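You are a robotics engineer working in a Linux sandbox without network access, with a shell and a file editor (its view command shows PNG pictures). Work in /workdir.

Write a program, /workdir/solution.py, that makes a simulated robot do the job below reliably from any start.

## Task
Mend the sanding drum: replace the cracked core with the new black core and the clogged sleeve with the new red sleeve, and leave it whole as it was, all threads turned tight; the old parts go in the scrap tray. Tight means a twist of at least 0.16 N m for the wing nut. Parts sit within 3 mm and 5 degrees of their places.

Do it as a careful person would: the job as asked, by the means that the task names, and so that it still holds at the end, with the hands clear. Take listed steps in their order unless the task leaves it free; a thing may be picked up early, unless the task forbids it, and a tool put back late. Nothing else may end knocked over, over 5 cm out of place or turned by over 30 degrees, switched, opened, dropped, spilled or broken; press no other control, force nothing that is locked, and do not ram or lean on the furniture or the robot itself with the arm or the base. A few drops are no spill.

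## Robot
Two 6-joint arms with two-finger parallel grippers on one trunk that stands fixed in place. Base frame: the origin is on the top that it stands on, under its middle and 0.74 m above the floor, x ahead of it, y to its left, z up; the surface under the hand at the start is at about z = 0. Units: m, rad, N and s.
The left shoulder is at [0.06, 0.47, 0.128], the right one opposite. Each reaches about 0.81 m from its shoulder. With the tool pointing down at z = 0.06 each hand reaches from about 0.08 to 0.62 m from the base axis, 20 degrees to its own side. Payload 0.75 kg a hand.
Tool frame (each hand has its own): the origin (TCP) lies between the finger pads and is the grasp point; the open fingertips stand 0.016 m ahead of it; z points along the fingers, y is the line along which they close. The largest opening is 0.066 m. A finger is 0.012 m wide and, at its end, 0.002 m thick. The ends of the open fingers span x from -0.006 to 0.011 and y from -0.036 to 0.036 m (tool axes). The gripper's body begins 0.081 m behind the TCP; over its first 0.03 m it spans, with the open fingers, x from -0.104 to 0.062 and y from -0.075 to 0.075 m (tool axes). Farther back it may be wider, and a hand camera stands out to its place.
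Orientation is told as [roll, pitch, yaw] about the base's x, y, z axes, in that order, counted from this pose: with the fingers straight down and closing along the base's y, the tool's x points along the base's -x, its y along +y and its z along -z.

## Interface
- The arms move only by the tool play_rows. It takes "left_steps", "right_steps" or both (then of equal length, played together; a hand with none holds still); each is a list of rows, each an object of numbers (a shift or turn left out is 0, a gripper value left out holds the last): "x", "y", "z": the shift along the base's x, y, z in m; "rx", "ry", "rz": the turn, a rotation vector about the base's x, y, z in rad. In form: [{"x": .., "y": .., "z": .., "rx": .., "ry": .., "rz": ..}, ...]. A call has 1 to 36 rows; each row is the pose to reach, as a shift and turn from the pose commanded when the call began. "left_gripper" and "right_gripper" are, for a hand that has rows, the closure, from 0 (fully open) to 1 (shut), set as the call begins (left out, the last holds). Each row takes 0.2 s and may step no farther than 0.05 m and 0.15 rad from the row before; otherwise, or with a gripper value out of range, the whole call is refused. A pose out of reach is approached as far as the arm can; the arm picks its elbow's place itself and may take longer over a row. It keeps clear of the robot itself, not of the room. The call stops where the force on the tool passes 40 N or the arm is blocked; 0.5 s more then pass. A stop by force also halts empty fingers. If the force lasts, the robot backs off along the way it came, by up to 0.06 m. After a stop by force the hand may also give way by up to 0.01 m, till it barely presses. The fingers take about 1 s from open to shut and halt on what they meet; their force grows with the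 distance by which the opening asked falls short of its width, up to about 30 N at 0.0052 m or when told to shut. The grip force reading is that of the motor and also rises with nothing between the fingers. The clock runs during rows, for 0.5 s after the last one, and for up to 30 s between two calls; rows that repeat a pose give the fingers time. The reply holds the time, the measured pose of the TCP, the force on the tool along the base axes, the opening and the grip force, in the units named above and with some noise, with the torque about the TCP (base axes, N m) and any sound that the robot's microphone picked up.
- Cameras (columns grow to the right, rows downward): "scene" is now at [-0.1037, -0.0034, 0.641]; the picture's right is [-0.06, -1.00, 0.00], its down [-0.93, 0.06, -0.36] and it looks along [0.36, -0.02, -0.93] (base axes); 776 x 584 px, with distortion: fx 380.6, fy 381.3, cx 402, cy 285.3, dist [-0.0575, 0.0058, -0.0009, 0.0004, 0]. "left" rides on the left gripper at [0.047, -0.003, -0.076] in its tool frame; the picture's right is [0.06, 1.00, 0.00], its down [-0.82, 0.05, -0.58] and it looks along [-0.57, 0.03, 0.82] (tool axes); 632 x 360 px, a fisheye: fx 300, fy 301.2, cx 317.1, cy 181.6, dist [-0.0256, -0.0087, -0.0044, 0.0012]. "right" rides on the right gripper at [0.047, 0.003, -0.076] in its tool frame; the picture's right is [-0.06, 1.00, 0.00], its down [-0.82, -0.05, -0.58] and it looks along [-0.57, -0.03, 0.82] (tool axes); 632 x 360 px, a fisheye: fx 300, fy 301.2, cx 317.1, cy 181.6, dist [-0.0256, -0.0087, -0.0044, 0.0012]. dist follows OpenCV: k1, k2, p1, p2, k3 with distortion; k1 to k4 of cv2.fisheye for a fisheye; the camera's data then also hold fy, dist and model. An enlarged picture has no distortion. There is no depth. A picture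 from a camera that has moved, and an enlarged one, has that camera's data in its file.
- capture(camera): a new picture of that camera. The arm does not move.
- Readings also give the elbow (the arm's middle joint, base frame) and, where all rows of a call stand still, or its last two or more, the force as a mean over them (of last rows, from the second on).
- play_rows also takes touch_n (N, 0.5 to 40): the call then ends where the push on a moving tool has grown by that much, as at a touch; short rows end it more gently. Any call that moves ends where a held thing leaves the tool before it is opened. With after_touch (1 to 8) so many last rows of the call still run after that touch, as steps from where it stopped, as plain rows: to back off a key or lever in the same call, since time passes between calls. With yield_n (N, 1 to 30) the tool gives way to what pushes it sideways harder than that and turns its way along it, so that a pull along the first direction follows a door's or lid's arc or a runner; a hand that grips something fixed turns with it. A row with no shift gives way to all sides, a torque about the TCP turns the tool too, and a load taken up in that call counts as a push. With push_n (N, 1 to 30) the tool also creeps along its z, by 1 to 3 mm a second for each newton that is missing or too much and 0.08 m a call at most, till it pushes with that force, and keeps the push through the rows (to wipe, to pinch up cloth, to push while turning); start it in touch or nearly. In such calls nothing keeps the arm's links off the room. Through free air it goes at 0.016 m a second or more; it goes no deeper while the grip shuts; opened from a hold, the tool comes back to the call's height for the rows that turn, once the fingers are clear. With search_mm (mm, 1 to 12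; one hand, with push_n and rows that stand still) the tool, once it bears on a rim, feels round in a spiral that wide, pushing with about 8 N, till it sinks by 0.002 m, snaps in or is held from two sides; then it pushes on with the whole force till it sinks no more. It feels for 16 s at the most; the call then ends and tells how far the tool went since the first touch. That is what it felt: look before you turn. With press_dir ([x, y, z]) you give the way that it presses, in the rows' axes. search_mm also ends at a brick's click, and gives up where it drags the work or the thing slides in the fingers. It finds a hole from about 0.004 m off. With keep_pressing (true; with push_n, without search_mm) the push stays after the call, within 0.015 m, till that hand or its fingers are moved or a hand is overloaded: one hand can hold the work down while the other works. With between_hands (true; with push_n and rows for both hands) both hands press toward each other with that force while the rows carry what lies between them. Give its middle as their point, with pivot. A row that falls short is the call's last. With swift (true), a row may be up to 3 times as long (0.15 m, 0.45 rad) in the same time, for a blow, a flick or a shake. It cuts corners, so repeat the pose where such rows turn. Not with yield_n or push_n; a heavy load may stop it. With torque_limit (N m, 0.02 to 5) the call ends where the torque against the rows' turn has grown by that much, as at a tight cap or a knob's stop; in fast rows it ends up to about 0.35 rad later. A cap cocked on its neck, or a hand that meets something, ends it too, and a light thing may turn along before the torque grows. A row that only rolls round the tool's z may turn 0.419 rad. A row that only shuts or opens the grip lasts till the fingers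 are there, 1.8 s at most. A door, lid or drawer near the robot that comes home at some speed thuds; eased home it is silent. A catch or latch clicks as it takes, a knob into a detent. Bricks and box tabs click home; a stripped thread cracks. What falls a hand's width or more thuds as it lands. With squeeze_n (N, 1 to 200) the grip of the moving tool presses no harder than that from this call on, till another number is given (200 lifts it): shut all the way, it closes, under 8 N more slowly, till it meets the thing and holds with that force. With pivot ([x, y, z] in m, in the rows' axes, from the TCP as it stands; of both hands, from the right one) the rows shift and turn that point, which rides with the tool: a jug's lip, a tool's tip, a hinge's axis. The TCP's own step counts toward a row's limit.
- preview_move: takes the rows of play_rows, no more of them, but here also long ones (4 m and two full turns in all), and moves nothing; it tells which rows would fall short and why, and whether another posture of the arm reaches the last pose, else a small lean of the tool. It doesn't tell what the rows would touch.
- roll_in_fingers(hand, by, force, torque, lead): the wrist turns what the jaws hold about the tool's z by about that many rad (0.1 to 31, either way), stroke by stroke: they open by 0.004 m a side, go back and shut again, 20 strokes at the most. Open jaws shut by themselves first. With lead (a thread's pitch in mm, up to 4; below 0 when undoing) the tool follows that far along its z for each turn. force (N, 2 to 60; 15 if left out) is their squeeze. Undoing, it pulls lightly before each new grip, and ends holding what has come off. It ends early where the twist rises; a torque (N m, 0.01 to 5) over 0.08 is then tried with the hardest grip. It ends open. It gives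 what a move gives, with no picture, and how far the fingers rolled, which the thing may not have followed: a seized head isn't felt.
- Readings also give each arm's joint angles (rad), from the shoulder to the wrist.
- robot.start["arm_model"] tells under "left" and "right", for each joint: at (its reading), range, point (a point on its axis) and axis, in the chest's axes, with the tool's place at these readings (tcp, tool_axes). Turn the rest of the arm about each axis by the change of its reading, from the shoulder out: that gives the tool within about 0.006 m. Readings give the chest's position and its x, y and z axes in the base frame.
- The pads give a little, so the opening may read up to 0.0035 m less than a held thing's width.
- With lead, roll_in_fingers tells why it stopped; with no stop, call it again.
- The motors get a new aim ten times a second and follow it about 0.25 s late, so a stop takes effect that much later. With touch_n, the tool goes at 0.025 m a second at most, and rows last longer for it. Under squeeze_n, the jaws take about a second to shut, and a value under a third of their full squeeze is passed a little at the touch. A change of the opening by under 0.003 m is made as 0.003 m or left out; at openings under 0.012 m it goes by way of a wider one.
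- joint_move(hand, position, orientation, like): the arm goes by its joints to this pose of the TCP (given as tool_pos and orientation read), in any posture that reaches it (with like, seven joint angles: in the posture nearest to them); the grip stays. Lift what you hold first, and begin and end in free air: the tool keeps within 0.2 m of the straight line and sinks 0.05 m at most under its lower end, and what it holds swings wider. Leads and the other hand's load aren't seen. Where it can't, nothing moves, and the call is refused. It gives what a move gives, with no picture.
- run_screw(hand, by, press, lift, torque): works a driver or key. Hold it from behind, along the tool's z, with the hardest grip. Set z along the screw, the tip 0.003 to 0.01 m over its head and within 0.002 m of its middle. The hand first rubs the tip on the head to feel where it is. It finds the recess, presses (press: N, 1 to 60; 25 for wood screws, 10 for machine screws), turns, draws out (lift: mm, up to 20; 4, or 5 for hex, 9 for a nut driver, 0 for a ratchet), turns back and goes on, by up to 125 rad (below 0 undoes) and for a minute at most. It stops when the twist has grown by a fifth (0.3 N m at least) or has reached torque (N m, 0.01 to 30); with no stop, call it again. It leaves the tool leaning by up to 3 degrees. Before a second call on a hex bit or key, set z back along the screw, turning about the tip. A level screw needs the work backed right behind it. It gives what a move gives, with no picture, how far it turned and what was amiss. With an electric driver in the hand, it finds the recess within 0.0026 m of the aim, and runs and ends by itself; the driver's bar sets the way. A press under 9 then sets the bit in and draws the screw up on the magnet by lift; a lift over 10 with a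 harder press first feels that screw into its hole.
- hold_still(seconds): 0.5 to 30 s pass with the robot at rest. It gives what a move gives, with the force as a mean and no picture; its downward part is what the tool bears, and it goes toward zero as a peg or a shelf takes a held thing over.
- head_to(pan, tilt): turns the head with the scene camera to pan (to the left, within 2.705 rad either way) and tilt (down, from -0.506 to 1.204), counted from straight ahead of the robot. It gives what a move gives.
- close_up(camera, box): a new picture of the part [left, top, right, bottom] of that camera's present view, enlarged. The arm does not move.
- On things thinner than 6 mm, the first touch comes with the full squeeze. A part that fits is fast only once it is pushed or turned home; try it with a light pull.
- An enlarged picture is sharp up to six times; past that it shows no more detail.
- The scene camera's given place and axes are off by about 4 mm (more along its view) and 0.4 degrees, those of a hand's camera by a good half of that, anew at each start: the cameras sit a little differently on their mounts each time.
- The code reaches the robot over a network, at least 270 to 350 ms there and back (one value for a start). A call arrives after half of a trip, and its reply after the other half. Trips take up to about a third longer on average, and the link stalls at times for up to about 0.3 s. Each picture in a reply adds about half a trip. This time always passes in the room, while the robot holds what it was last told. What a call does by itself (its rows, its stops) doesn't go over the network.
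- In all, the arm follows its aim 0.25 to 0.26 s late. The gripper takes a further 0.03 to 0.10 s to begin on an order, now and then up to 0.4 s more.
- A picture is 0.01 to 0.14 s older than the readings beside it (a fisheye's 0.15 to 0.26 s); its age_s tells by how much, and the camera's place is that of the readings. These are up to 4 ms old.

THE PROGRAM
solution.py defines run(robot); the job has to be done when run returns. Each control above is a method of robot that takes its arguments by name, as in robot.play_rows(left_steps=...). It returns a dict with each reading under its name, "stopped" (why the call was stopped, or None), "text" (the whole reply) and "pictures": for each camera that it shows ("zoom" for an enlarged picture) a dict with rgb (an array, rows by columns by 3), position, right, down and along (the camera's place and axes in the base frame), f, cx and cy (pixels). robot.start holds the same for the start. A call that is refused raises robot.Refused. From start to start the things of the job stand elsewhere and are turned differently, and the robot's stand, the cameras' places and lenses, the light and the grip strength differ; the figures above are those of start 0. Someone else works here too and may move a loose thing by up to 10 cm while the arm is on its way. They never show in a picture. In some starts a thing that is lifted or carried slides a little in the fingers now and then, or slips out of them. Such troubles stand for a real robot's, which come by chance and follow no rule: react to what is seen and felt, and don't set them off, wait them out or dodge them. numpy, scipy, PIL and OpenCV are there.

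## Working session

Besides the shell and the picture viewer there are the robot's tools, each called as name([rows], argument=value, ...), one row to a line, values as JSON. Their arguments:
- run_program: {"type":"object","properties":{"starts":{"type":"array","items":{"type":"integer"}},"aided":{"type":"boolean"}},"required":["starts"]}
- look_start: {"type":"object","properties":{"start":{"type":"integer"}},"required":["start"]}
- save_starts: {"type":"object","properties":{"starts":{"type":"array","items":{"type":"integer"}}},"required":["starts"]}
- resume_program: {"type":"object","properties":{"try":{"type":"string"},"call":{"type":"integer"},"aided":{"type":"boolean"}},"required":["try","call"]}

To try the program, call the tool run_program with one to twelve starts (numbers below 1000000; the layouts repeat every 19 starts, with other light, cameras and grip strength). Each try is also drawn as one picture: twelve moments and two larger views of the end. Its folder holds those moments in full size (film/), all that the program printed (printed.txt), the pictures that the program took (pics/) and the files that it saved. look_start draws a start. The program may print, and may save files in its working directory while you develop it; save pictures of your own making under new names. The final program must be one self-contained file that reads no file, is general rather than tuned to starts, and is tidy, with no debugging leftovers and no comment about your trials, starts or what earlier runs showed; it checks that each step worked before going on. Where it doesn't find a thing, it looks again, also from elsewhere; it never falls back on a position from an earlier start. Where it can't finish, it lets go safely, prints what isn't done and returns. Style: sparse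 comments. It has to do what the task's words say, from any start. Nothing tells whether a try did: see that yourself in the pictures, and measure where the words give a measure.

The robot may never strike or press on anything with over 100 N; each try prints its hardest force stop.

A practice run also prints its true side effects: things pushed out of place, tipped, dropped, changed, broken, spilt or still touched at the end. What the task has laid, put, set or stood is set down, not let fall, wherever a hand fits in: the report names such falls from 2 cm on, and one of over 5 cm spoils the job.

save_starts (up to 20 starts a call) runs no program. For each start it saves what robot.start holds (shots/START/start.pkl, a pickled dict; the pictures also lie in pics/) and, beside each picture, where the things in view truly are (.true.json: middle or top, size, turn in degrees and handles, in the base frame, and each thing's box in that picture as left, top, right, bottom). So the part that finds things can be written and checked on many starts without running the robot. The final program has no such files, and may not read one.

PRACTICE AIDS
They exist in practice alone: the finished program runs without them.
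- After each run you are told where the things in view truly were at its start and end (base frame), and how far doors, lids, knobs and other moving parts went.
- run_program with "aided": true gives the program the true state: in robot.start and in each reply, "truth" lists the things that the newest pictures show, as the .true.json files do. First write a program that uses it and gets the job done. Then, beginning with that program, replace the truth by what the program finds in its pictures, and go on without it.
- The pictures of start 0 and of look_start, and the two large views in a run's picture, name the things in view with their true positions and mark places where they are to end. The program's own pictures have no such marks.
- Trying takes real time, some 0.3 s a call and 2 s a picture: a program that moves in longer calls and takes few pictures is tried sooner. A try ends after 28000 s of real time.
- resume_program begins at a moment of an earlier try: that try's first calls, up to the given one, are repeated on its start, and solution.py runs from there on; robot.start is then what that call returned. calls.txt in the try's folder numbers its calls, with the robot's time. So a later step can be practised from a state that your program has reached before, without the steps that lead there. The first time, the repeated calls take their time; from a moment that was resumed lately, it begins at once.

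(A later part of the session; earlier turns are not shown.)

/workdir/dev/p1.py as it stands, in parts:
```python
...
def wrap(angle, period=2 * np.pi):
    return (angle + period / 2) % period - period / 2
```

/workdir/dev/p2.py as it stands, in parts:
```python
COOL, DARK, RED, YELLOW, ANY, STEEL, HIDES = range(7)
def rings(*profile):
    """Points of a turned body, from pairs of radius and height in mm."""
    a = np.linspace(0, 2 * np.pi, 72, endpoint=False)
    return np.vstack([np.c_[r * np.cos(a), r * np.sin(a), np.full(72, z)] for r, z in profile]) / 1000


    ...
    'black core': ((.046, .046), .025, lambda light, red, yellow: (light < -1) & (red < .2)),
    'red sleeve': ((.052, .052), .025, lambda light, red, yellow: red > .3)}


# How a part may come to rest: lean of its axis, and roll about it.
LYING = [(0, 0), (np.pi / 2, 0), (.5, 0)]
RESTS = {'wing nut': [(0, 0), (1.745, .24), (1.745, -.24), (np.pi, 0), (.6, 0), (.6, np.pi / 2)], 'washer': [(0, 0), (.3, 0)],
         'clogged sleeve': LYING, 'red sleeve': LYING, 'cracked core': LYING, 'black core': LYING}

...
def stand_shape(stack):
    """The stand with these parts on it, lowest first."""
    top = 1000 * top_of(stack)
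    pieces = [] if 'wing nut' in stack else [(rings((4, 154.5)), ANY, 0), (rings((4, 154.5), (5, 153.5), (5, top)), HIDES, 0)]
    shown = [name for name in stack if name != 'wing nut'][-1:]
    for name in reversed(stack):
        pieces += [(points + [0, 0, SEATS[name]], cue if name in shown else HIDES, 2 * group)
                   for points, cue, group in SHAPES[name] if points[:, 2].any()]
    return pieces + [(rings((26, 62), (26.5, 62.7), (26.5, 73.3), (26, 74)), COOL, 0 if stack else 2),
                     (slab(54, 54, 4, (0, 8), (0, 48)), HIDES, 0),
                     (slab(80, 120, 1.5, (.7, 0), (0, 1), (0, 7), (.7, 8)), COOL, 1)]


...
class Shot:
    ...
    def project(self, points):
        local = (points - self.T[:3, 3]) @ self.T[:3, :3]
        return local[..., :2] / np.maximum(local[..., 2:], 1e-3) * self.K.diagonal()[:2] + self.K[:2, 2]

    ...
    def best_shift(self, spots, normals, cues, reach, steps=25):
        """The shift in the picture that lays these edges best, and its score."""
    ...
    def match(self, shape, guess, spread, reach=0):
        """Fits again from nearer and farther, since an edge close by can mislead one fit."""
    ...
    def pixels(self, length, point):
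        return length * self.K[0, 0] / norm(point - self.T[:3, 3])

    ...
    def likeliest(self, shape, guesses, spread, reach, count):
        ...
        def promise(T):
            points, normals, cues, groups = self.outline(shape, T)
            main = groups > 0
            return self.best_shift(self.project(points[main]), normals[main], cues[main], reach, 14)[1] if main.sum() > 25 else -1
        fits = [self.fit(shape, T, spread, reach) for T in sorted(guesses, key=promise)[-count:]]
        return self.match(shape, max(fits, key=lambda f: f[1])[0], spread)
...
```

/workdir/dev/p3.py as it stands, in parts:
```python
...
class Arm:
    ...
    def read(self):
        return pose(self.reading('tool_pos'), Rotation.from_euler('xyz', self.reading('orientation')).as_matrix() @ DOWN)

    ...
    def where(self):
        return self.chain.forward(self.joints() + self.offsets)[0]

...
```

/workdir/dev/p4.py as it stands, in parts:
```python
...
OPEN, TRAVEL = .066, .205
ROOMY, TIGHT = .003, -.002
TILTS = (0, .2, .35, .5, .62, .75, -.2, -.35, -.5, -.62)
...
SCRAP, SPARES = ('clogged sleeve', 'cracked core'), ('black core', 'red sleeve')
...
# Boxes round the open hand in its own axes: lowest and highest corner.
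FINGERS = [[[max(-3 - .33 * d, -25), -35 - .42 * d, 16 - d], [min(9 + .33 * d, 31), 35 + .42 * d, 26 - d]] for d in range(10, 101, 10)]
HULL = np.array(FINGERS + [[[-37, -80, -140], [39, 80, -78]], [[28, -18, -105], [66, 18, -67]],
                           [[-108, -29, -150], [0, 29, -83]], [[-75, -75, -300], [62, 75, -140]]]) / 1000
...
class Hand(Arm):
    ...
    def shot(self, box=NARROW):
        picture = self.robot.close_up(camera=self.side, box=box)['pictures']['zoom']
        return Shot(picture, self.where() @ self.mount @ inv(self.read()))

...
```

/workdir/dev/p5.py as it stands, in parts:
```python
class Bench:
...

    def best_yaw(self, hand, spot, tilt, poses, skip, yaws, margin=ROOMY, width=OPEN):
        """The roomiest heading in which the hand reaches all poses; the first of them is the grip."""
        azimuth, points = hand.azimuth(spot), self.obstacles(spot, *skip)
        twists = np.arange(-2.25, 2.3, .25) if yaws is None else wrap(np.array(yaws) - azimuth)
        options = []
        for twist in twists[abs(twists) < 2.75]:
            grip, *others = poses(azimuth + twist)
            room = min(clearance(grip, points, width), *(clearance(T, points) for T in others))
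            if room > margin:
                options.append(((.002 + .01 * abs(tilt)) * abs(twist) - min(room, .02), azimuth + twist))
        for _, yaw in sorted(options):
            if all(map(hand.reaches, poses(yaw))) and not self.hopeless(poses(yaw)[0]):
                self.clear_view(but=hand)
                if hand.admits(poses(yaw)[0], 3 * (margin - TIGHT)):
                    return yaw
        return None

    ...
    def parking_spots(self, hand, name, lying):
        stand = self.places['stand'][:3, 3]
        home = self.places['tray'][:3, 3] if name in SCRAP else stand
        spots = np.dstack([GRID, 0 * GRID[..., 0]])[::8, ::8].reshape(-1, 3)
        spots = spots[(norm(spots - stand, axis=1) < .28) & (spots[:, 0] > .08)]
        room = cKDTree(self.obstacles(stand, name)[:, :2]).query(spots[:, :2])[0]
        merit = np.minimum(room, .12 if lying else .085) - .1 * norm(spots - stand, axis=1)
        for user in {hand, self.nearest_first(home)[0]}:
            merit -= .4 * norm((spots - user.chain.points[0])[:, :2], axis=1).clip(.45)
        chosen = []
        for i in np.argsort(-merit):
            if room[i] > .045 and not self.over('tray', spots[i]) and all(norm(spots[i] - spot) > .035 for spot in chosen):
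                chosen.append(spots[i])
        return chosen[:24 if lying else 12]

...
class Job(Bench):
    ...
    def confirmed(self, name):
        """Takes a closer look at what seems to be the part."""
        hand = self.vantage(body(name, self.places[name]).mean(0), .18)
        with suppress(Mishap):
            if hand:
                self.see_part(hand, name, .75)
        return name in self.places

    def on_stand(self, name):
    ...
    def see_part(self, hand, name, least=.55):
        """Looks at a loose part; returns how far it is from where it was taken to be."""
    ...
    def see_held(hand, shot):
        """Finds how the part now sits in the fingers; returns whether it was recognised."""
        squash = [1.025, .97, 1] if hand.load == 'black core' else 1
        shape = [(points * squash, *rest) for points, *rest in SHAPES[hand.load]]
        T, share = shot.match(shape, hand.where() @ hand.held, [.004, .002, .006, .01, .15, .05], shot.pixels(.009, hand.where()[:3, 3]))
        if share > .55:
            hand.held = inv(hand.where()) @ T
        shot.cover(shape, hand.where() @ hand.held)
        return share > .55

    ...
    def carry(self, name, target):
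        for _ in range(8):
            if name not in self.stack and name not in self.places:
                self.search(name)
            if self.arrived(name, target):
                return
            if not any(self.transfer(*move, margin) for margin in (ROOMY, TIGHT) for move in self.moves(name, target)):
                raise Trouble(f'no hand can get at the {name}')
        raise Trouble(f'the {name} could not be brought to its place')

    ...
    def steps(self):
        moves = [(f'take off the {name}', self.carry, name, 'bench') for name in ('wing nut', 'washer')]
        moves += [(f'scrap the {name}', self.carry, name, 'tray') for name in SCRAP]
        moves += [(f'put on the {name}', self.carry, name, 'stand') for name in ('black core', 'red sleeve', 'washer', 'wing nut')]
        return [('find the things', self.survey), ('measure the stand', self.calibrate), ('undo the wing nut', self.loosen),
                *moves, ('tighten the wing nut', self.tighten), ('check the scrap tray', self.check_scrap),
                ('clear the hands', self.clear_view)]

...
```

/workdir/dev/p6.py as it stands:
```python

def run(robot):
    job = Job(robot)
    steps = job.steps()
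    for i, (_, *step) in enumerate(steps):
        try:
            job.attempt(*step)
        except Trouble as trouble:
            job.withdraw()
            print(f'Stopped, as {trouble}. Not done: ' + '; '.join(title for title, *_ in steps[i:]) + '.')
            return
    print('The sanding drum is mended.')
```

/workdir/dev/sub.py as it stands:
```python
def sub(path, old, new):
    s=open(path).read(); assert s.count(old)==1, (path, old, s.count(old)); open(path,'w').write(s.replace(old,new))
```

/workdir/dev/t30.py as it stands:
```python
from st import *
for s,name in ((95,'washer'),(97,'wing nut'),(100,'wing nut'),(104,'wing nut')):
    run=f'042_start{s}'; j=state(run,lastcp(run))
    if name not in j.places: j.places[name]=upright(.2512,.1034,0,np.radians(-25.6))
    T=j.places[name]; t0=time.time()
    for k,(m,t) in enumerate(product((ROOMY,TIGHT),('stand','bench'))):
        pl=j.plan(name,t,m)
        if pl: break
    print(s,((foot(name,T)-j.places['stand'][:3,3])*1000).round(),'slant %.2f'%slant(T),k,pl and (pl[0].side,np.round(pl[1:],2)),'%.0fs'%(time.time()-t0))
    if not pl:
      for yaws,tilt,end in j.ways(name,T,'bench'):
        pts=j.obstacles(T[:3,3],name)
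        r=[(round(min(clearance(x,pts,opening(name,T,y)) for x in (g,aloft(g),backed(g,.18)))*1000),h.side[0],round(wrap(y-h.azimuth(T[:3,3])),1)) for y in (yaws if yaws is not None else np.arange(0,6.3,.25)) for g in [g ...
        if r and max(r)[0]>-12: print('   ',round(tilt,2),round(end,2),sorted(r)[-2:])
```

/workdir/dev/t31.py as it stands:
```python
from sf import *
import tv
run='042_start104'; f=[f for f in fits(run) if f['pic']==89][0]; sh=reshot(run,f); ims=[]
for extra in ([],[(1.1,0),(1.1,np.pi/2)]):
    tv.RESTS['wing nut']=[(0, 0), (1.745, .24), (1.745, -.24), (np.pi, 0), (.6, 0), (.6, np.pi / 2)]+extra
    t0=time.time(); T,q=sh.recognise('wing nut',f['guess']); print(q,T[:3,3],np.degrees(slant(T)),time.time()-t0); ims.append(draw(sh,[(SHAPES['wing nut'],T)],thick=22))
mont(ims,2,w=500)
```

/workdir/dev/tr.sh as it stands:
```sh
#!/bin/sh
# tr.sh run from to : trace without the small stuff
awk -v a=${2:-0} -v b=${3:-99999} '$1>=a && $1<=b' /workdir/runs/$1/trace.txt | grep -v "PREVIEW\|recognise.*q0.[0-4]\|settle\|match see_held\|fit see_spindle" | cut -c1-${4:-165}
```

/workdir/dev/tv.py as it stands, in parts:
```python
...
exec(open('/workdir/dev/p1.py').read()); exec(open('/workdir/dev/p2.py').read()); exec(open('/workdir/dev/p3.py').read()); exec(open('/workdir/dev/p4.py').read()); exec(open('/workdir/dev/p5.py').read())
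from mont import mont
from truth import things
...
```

View /tmp/a.png

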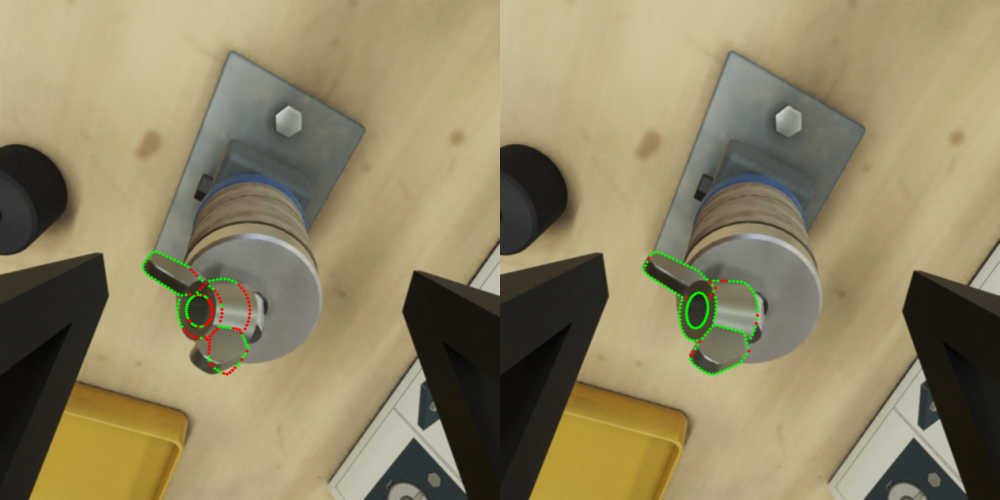

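```bash
cd /workdir/dev; python3 - <<'E'
from sub import sub
sub('p2.py', '''RESTS = {'wing nut': [(0, 0), (1.745, .24), (1.745, -.24), (np.pi, 0), (.6, 0), (.6, np.pi / 2)], 'washer': [(0, 0), (.3, 0)],
         'clogged sleeve': LYING, 'red sleeve': LYING, 'cracked core': LYING, 'black core': LYING}''',
'''RESTS = {'wing nut': [(0, 0), (1.745, .24), (1.745, -.24), (np.pi, 0), (1.1, 0), (.6, 0), (.6, np.pi / 2)],
         'washer': [(0, 0), (.3, 0)], 'clogged sleeve': LYING, 'red sleeve': LYING, 'cracked core': LYING, 'black core': LYING}''')
sub('p5.py', '''        with suppress(Mishap):
            if hand:
                self.see_part(hand, name, .75)
        return name in self.places
''', '''        if hand is None:
            del self.places[name]
            return False
        with suppress(Mishap):
            self.see_part(hand, name, .75)
        return name in self.places
''')
sub('p4.py', "ROOMY, TIGHT = .003, -.002", "MARGINS = .003, -.002, -.006")
sub('p5.py', "3 * (margin - TIGHT)", ".015 if margin > 0 else 0")
sub('p5.py', "for margin in (ROOMY, TIGHT)", "for margin in MARGINS")
s=open('p5.py').read().replace('margin=ROOMY','margin=MARGINS[0]'); open('p5.py','w').write(s)
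s=open('tv.py').read().replace("from mont import","ROOMY, TIGHT = MARGINS[0], MARGINS[2]\nfrom mont import"); open('tv.py','w').write(s)
E
grep -n "ROOMY\|TIGHT" p?.py; python3 t30.py | grep -v "^ "; export OMP_NUM_THREADS=1 OPENBLAS_NUM_THREADS=1; python3 t7.py 0 1 2 3 4 5 6 7 8 9 > /tmp/a.txt & python3 t7.py 10 11 12 13 14 15 16 17 18 > /tmp/b.txt; wait; cat /tmp/a.txt /tmp/b.txt | sed 's/ t0.00/ /g'
```

```text
95 [ 33. -51.   0.] slant 0.00 2 ('right', array([-0.84,  0.  ,  0.  ])) 9s
97 [-55.  15.   0.] slant 0.00 2 ('left', array([-0.45,  0.5 ,  0.5 ])) 5s
100 [-55.  23.   0.] slant 0.00 2 ('left', array([-0.37,  0.5 ,  0.5 ])) 5s
104 [283. -75.   0.] slant 0.53 3 None 13s
0 [20 -1]  | r  2.2 -2.0 [ 9 -9] | r  -0.0 0.2 [ 25 -13] | r  -0.0 0.2 | r  -0.0 -0.0 | l  0.0 -0.5 | l  0.0 -0.5 | r  0.2 0.0 | r  -2.0 0.0 8s
1 [30  9]  | l  1.3 0.0 [17  9] | l  0.0 0.0 [33 25] | r t0.50 0.0 0.2 | r t0.50 0.0 0.2 | l t0.35 -2.2 -0.0 | l  0.0 0.0 | l  0.0 0.0 | l  0.0 0.0 15s
2 [30  9]  | l  1.3 -0.2 [17  9] | l  -0.0 0.0 [19 21] | l t0.50 -0.0 0.0 | r t0.50 -0.0 1.2 | l  0.3 -0.0 | l  0.0 -0.0 | l  0.0 0.0 | l  -0.2 0.0 14s
3 [16 10]  | l  1.6 0.0 [ 9 25] | l  0.0 1.7 [27 11] | r t0.35 0.5 0.2 | r t0.35 0.5 1.0 | l  0.0 -0.0 | l t0.20 0.5 -0.0 | l  1.8 0.0 | l  0.0 0.0 13s
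4 [20  9]  | l  1.5 0.0 [19 25] | l  -0.0 -0.2 [21 35] | r t0.35 0.0 -0.0 | r t0.35 0.0 0.7 | l  0.0 -0.0 | l t0.20 0.0 -0.0 | l  -0.2 0.0 | l  0.0 0.0 13s
5 [25  4]  | l  -1.7 2.0 [11  9] | l  -0.0 -0.5 [31 19] | r t0.20 -0.0 -0.0 | r t0.20 -0.0 -0.0 | l  0.5 -0.0 | l  0.0 0.0 | l  -0.5 0.0 | l  2.0 0.0 13s
6 [25 -6]  | r  -0.8 -2.0 [11 -9] | r  -0.0 0.5 [ 17 -19] | r  -0.0 0.7 | r  -0.0 1.0 | r  -1.3 0.0 | l t0.35 -1.2 -0.0 | r  0.5 0.0 | r  -2.0 0.0 9s
7 [26  9]  | l  1.4 0.5 [13  9] | l  0.0 0.0 [37 21] | r t0.35 -0.0 -0.3 | r t0.35 -0.0 -0.3 | l  0.0 0.0 | l  0.0 -0.0 | l  0.0 0.0 | l  0.5 0.0 14s
8 [31 -6]  | r  -0.7 -0.0 [17 -5] | r  -0.0 -0.0 [ 19 -17] | r  -0.0 0.5 | r  -0.0 0.7 | r t0.20 0.5 0.0 | l t0.35 0.0 -0.0 | r  -0.0 0.0 | r  -0.0 0.0 10s
9 [26  4]  | l  1.4 2.0 [13 11] | l  0.0 0.0 [19 19] | r t0.20 -0.0 0.7 | r t0.20 -0.0 0.7 | r t0.20 0.7 0.0 | l  0.0 0.0 | l  0.0 0.0 | l  2.0 0.0 14s
10 [30  4]  | l  -1.8 -0.2 [17  5] | l  -2.0 0.0 [17 15] | l t0.35 -0.0 -0.2 | r t0.35 -0.2 0.5 | l  0.0 -2.0 | l  1.8 -2.0 | l  0.0 -2.0 | l  -0.2 -2.0 14s
11 [25 -6]  | r  2.3 -2.3 [13 -5] | r  -0.0 -0.3 [ 35 -31] | r  -0.0 0.2 | r  -0.0 0.7 | l t0.35 0.3 -0.0 | l t0.35 0.0 -0.0 | r  -0.3 0.0 | r  -2.3 0.0 11s
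12 [30  4]  | l  1.4 0.0 [25 21] | l  0.0 1.0 [15  1] | r t0.20 -0.0 0.5 | r t0.20 -0.0 0.7 | l  0.0 -0.5 | l  0.0 -0.5 | l  1.0 -0.5 | l  0.0 -0.5 12s
13 [30  0]  | r t0.20 -0.8 -0.0 [17 -5] | r t0.20 -0.0 -0.0 [ 29 -15] | r t0.20 -0.0 0.5 | r t0.20 -0.0 1.2 | l t0.20 0.0 -0.0 | l t0.20 0.0 -0.0 | r t0.20 -0.0 0.0 | r t0.20 -0.0 0.0 10s
14 [30  9]  | l  1.3 0.0 [27 23] | l  0.0 0.0 [15 21] | r t0.50 0.0 0.5 | r t0.50 0.0 0.5 | l  0.0 -0.0 | l  0.0 0.0 | l  0.0 0.0 | l  0.0 0.0 15s
15 [20  9]  | l  1.5 0.0 [23 25] | l  -0.0 0.8 [31 11] | r t0.35 0.0 -0.0 | r t0.35 0.0 -0.0 | l  0.3 -0.0 | l  0.0 -0.0 | l  0.8 0.0 | l  0.0 0.0 15s
16 [30  9]  | l  1.3 0.0 [17  9] | l  0.0 -0.2 [19 19] | r t0.50 -0.0 0.2 | r t0.50 -0.0 1.2 | l  0.0 -0.0 | l  0.0 -0.0 | l  -0.2 0.0 | l  0.0 0.0 16s
17 [30  8]  | l  1.3 0.0 [17  9] | l  0.0 0.0 [21 27] | r t0.50 -0.0 -0.3 | r t0.50 -0.0 0.7 | l  0.0 -0.0 | l  0.0 -0.0 | l  0.0 0.0 | l  0.0 0.0 15s
18 [30  9]  | l  1.3 -0.2 [17  9] | l  0.0 0.0 [11 17] | r t0.50 -0.0 0.7 | r t0.50 -0.0 0.7 | l  -0.5 -0.0 | l  0.0 0.0 | l  0.0 0.0 | l  -0.2 0.0 17s
```

```bash
cd /workdir/dev; ./tr.sh 042_start103 | grep "black core" | tail -8 | cut -c1-170; ./tr.sh 042_start97 | grep -B14 -A8 "no room" | grep -v "match\|fit " | cut -c1-170; ./tr.sh 042_start94 | grep -B3 "has moved" | cut -c1-170
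```

```text
264 512s   see_part black core [  84 -118   25] y-138.0 t0
266 512s   plan ('black core', 'stand', 0.003) -> right yaw 0.74 tilt 0.00 end 0.00
269 520s   see_part black core [  84 -118   25] y-138.0 t0
271 522s   see_part black core [  84 -118   25] y-138.0 t0
280 541s   pick r [  89.4 -116.9  171.7] r[-0.3 -0.7 42.1] F[-0.2  0.4 -6.5] w0.0434 black core [  87 -118  197] y-138.0 t1
283 545s   see_held r [315.8 -34.8 166.9] r[-0.7  1.  59.1] F[ -6.7 -12.3  -5.9] w0.0434 black core [314 -36 193] y-121.0 t1
292 562s   release r [302.7 -57.1  73.1] r[ 0.4 -0.6 59.2] F[ 2.7  4.3 11.3] w0.0454 black core [300 -60  99] y-121.0 t0
297 568s   carry black core [300 -60  99] y-121.0 t0
110 263s   see_stand l [305.3  94.4   0.1] r[0.  0.  1.5] off [ 12.   9.  -5. -63.  -6.  24.] nut z145.1 yaw 3 n3 
118 278s   pick l [305.7  94.6 184. ] r[  0.2  -0.2 -57.3] F[ 1.6 -0.8 -6.1] w0.0500 washer [301  91 190] y-90.0 t0
121 282s   see_held l [187.3 190.5  60.7] r[  0.4   0.  -93.8] F[ 1.3 -1.1  3.2] w0.0500 washer [183 187  66] y-126.0 t1
126 291s   release l [190.8 187.6   0. ] r[  0.3  -0.  -93.4] F[-0.3 -0.1 10.9] w0.0500 washer [187 184   6] y-126.0 t0
131 297s   see_part washer [187 184   6] y-126.0 t0
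131 297s   carry washer [187 184   6] y-126.0 t0
132 301s STEP carry clogged sleeve tray
137 301s   plan ('clogged sleeve', 'tray', 0.003) -> left yaw -1.00 tilt 0.50 end 0.50
139 311s   see_stand l [305.3  93.   -0.2] r[0.  0.  0.1] off [ 12.  13.  -9. -63.  -5.   3.] nut z145.1 yaw 2 n2 
150 332s   pick l [305.1  93.3 173.5] r[ -0.1   0.1 -57.4] F[ 0.7 -1.1 -5.9] w0.0500 clogged sleeve [299  90 198] y-90.0 t0
153 336s   see_held l [350.6 -69.8  61.9] r[  0.1   0.5 -32.8] F[ 0.8 -2.5  2.4] w0.0500 clogged sleeve [345 -73  88] y-65.0 t0
153 336s MISHAP set_down Mishap('there is no room for the clogged sleeve') ['set_down:1265']
157 344s   see_held l [147.2 -11.7  63.9] r[ -0.8  -1.  -93.8] F[-0.2 -1.3  3.7] w0.0500 clogged sleeve [142 -14  89] y-126.0 t0
162 353s   release l [150.9 -11.   -0.6] r[ -0.9  -1.  -93.7] F[ 1.1 -1.4  5.6] w0.0500 clogged sleeve [146 -14  25] y-126.0 t0
168 364s MISHAP see_part Mishap('the clogged sleeve is not where it was') ['see_part:1178']
169 368s STEP carry clogged sleeve tray
169 368s STEP search clogged sleeve
173 374s     recognise spotted q0.56 [199.7 185.3 -13.5] r[  34.2    7.9 -147.1] at [169 163   0]
174 374s     recognise spotted q0.95 [ 79.8 -45.    0.7] r[-0.4 -0.1 -0.3] at [ 80 -50   0]
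232 468s   plan ('red sleeve', 'stand', 0.003) -> left yaw -0.65 tilt 0.00 end 0.00
234 473s     match see_part q1.00 [340.8 273.5  -1.7] r[0.1 0.3 0.9] d [36.7 -9.4 -1.7]
234 473s   see_part red sleeve [365 264  25] y77.0 t0
234 473s MISHAP pick Mishap('the red sleeve has moved') ['pick:1202', 'aim:1199']
--
237 476s   plan ('red sleeve', 'stand', 0.003) -> left yaw -0.61 tilt 0.00 end 0.00
239 479s     match see_part q1.00 [360.2 266.6  -1.5] r[0.  0.2 1.5] d [19.4 -6.9  0.1]
239 479s   see_part red sleeve [368 263  25] y77.0 t0
239 479s MISHAP pick Mishap('the red sleeve has moved') ['pick:1202', 'aim:1199']
```

```bash
cd /workdir/dev; python3 - <<'E'
from sub import sub
sub('p5.py', "np.minimum(room, .12 if lying else .085)", "np.minimum(room, .11)")
E
cat p1.py p2.py p3.py p4.py p5.py p6.py > /tmp/s.py; python3 -m pyflakes /tmp/s.py; awk 'length>125{print FILENAME": "FNR": "length}' p?.py; python3 - <<'E'
import re,collections
s=open('/tmp/s.py').read()
names=set(re.findall(r'def (\w+)',s))|set(re.findall(r'\b[A-Z][A-Z_]+\b',s))|set(re.findall(r'self\.(\w+)',s))
print([n for n in names if len(re.findall(r'\b'+n+r'\b',s))<2])
E
export OMP_NUM_THREADS=1 OPENBLAS_NUM_THREADS=1; python3 t7.py 0 1 2 3 4 5 6 7 8 9 > /tmp/a.txt & python3 t7.py 10 11 12 13 14 15 16 17 18 > /tmp/b.txt; wait; cat /tmp/a.txt /tmp/b.txt | sed 's/ t0.00/ /g'
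```

```text
p2.py: 58: 127
p2.py: 91: 126
p2.py: 260: 130
p4.py: 18: 135
p5.py: 485: 137
p5.py: 631: 131
['BORDER_REPLICATE', 'INTER_LINEAR', 'MORPH_OPEN', 'MORPH_CLOSE']
0 [20 -1]  | r  2.2 -2.0 [ 9 -9] | r  -0.0 0.2 [ 25 -13] | r  -0.0 0.2 | r  -0.0 -0.0 | l  0.0 -0.5 | l  0.0 -0.5 | r  0.2 0.0 | r  -2.0 0.0 8s
1 [30  9]  | l  1.3 0.0 [15  9] | l  0.0 0.0 [35 27] | r t0.50 0.0 0.2 | r t0.50 0.0 0.2 | l t0.35 -2.2 -0.0 | l  0.0 0.0 | l  0.0 0.0 | l  0.0 0.0 16s
2 [30  9]  | l  1.3 0.0 [15  9] | l  -0.0 0.0 [17 23] | l t0.50 -0.0 0.0 | r t0.50 -0.0 1.2 | l  0.3 -0.0 | l  0.0 -0.0 | l  0.0 0.0 | l  0.0 0.0 15s
3 [16 10]  | l  1.6 0.0 [ 9 27] | l  0.0 1.7 [27 11] | r t0.35 0.5 0.2 | r t0.35 0.5 1.0 | l  0.0 -0.0 | l t0.20 0.5 -0.0 | l  1.8 0.0 | l  0.0 0.0 14s
4 [20  9]  | l  1.5 0.0 [19 27] | l  -0.0 -0.2 [11 21] | r t0.35 0.0 -0.0 | r t0.35 0.0 0.7 | l  0.0 -0.0 | l t0.20 0.0 -0.0 | l  -0.2 0.0 | l  0.0 0.0 14s
5 [25  4]  | l  -1.7 0.0 [ 9 25] | l  -0.0 0.0 [21 31] | r t0.20 -0.0 -0.0 | r t0.20 -0.0 -0.0 | l  0.5 -0.0 | l  0.0 0.0 | l  0.0 0.0 | l  0.0 0.0 12s
6 [25 -6]  | r  -0.8 -0.0 [ 11 -17] | r  -0.0 -0.0 [ 15 -27] | r  -0.0 0.7 | r  -0.0 1.0 | r  -1.3 0.0 | l t0.35 -1.2 -0.0 | r  -0.0 0.0 | r  -0.0 0.0 8s
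7 [26  9]  | l  1.4 0.0 [11 15] | l  0.0 0.0 [11 27] | r t0.35 -0.0 -0.3 | r t0.35 -0.0 -0.3 | l  0.0 0.0 | l  0.0 -0.0 | l  0.0 0.0 | l  0.0 0.0 14s
8 [31 -6]  | r  -0.7 -0.0 [15 -9] | r  -0.0 -0.0 [ 21 -21] | r  -0.0 0.5 | r  -0.0 0.7 | r t0.20 0.5 0.0 | l t0.35 0.0 -0.0 | r  -0.0 0.0 | r  -0.0 0.0 9s
9 [26  4]  | l  1.4 0.0 [13 17] | l  0.0 0.0 [19 29] | r t0.20 -0.0 0.7 | r t0.20 -0.0 0.7 | r t0.20 0.7 0.0 | l  0.0 0.0 | l  0.0 0.0 | l  0.0 0.0 12s
10 [30  4]  | l  -1.8 0.3 [13 11] | l  -2.0 0.0 [39 27] | l t0.35 -0.0 -0.2 | r t0.35 -0.2 0.5 | l  0.0 -2.0 | l  1.8 -2.0 | l  0.0 -2.0 | l  0.3 -2.0 14s
11 [25 -6]  | r  2.3 -2.3 [13 -5] | r  -0.0 -0.3 [ 35 -31] | r  -0.0 0.2 | r  -0.0 0.7 | l t0.35 0.3 -0.0 | l t0.35 0.0 -0.0 | r  -0.3 0.0 | r  -2.3 0.0 12s
12 [30  4]  | l  1.4 0.0 [23 25] | l  0.0 0.0 [ 9 21] | r t0.20 -0.0 0.5 | r t0.20 -0.0 0.7 | l  0.0 -0.5 | l  0.0 -0.5 | l  0.0 -0.5 | l  0.0 -0.5 12s
13 [30  0]  | r t0.20 -0.8 -0.0 [ 37 -17] | r t0.20 -0.0 -0.0 [15 -7] | r t0.20 -0.0 0.5 | r t0.20 -0.0 1.2 | l t0.20 0.0 -0.0 | l t0.20 0.0 -0.0 | r t0.20 -0.0 0.0 | r t0.20 -0.0 0.0 11s
14 [30  9]  | l  1.3 0.0 [21 25] | l  0.0 0.0 [33 33] | r t0.50 0.0 0.5 | r t0.50 0.0 0.5 | l  0.0 -0.0 | l  0.0 0.0 | l  0.0 0.0 | l  0.0 0.0 16s
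15 [20  9]  | l  1.5 0.0 [23 25] | l  -0.0 0.0 [23 35] | r t0.35 0.0 -0.0 | r t0.35 0.0 -0.0 | l  0.3 -0.0 | l  0.0 -0.0 | l  0.0 0.0 | l  0.0 0.0 14s
16 [30  9]  | l  1.3 0.0 [15  9] | l  0.0 0.0 [17 21] | r t0.50 -0.0 0.2 | r t0.50 -0.0 1.2 | l  0.0 -0.0 | l  0.0 -0.0 | l  0.0 0.0 | l  0.0 0.0 15s
17 [30  8]  | l  1.3 0.0 [19 29] | l  0.0 0.0 [15  7] | r t0.50 -0.0 -0.3 | r t0.50 -0.0 0.7 | l  0.0 -0.0 | l  0.0 -0.0 | l  0.0 0.0 | l  0.0 0.0 15s
18 [30  9]  | l  1.3 0.0 [15  7] | l  0.0 0.0 [ 9 25] | r t0.50 -0.0 0.7 | r t0.50 -0.0 0.7 | l  -0.5 -0.0 | l  0.0 0.0 | l  0.0 0.0 | l  0.0 0.0 16s
python3.13: No module named pyflakes
```

```bash
cd /workdir/dev; python3 - <<'E'
from sub import sub
sub('p2.py', '''(.6, 0), (.6, np.pi / 2)],
         'washer': [(0, 0), (.3, 0)], 'clogged sleeve': LYING, 'red sleeve': LYING, 'cracked core': LYING, 'black core': LYING}''',
'''(.6, 0), (.6, np.pi / 2)],
         'washer': [(0, 0), (.3, 0)],
         'clogged sleeve': LYING, 'red sleeve': LYING, 'cracked core': LYING, 'black core': LYING}''')
sub('p2.py', '''    pieces = [] if 'wing nut' in stack else [(rings((4, 154.5)), ANY, 0), (rings((4, 154.5), (5, 153.5), (5, top)), HIDES, 0)]
''', '''    spindle = [(rings((4, 154.5)), ANY, 0), (rings((4, 154.5), (5, 153.5), (5, top)), HIDES, 0)]
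    pieces = [] if 'wing nut' in stack else spindle
''')
sub('p2.py', '''            return self.best_shift(self.project(points[main]), normals[main], cues[main], reach, 14)[1] if main.sum() > 25 else -1
''', '''            if main.sum() <= 25:
                return -1
            return self.best_shift(self.project(points[main]), normals[main], cues[main], reach, 14)[1]

''')
sub('p4.py', '''26 - d]] for d in range(10, 101, 10)]''', '''26 - d]]
           for d in range(10, 101, 10)]''')
sub('p5.py', '''        T, share = shot.match(shape, hand.where() @ hand.held, [.004, .002, .006, .01, .15, .05], shot.pixels(.009, hand.where()[:3, 3]))
''', '''        reach = shot.pixels(.009, hand.where()[:3, 3])
        T, share = shot.match(shape, hand.where() @ hand.held, [.004, .002, .006, .01, .15, .05], reach)
''')
sub('p5.py', '''        moves += [(f'put on the {name}', self.carry, name, 'stand') for name in ('black core', 'red sleeve', 'washer', 'wing nut')]
''', '''        moves += [(f'put on the {name}', self.carry, name, 'stand') for name in (*SPARES, 'washer', 'wing nut')]
''')
sub('p1.py', '''import re
from contextlib''', '''"""Mends the sanding drum: strips the spindle, scraps the old core and sleeve, and builds it up with the new ones."""
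import re
from contextlib''')
sub('p1.py', '''    return (angle + period / 2) % period - period / 2
''', '''    return (angle + period / 2) % period - period / 2

''')
sub('p2.py', '''lambda light, red, yellow: red > .3)}


''', '''lambda light, red, yellow: red > .3)}

''')
E
cat p1.py p2.py p3.py p4.py p5.py p6.py > ../solution.py; python3 -c "
import importlib.util as u; s=u.spec_from_file_location('s','/workdir/solution.py'); m=u.module_from_spec(s); s.loader.exec_module(m); print(m.SPARES, m.HULL.shape)"; python3 t7.py 0 7; python3 t31.py; grep -n -B3 -A1 "^class\|^COOL\|^NARROW\|^def run" ../solution.py | head -70; cp ../solution.py old/final_045.py
```

```text
('black core', 'red sleeve') (14, 2, 3)
0 [20 -1]  | r t0.00 2.2 -2.0 [ 9 -9] | r t0.00 -0.0 0.2 [ 25 -13] | r t0.00 -0.0 0.2 | r t0.00 -0.0 -0.0 | l t0.00 0.0 -0.5 | l t0.00 0.0 -0.5 | r t0.00 0.2 0.0 | r t0.00 -2.0 0.0 9s
7 [26  9]  | l t0.00 1.4 0.0 [11 15] | l t0.00 0.0 0.0 [11 27] | r t0.35 -0.0 -0.3 | r t0.35 -0.0 -0.3 | l t0.00 0.0 0.0 | l t0.00 0.0 -0.0 | l t0.00 0.0 0.0 | l t0.00 0.0 0.0 12s
0.5333333333333333 [0.2433 0.0315 0.1321] 40.31175966819657 1.690505027770996
0.9216867469879518 [0.244  0.04   0.1491] 58.65963430552909 1.4478111267089844
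14-DOWN = np.diag([-1., 1., -1.])
15-
16-
17:class Trouble(Exception):
18-    """A step did not work and cannot be mended."""
19-
20-
21:class Mishap(Exception):
22-    """A step went wrong and can be tried again."""
--
85-    return (angle + period / 2) % period - period / 2
86-
87-
88:COOL, DARK, RED, YELLOW, ANY, STEEL, HIDES = range(7)
89-
--
211-    return cv2.remap(image, flat, None, cv2.INTER_LINEAR, borderMode=cv2.BORDER_REPLICATE).reshape(*spots.shape[:-1], -1)
212-
213-
214:class Shot:
215-    """A picture, and the fitting of shapes to its edges."""
--
381-        return None
382-
383-
384:class Chain:
385-    """Kinematics of one arm."""
--
415-        return q
416-
417-
418:class Arm:
419-    """One arm, steered in true coordinates through its sag, friction and joint offsets."""
--
519-        return self.play([moved(self.command, way * i / n) for i in range(n + 1)], **options)
520-
521-
522:NARROW, WIDE = [187, 0, 447, 260], [67, 0, 567, 360]
523-EYE, SIGHT = np.array([.047, 0, -.076]), np.array([-.34, 0, .94])
--
610-    return min((norm(out.clip(0), axis=2) + out.max(2).clip(max=0)).min(), apply(T, HEELS)[:, 2].min() - .003)
611-
612-
613:class Hand(Arm):
614-    """An arm with its camera, and what it holds."""
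--
746-
747-
748-
749:class Bench:
750-    """What is where, and how the hands can get at it."""
--
956-        return None
957-
958-
959:class Job(Bench):
960-    def __init__(self, robot):
--
1387-                step()
1388-
1389-
1390:def run(robot):
1391-    job = Job(robot)
```

```bash
cd /workdir/dev; python3 - <<'E'
s=open('p4.py').read().rstrip('\n')+'\n\n'; open('p4.py','w').write(s)
s=open('p5.py').read(); print(repr(s[:20]))
E
cat > fin.sh <<'E'
cd /workdir/dev; cat p1.py p2.py p3.py p4.py p5.py p6.py | python3 -c "
import re,sys; open('/workdir/solution.py','w').write(re.sub(r'\n{4,}','\n\n\n',sys.stdin.read()))"; python3 -c "import ast;ast.parse(open('/workdir/solution.py').read())"; md5sum /workdir/solution.py; wc -l /workdir/solution.py
E
sh fin.sh; cp ../solution.py old/final_045.py
```

```text
'\nclass Bench:\n    ""'
2564ea3125703fcac9535d492fb464b1  /workdir/solution.py
1399 /workdir/solution.py
```

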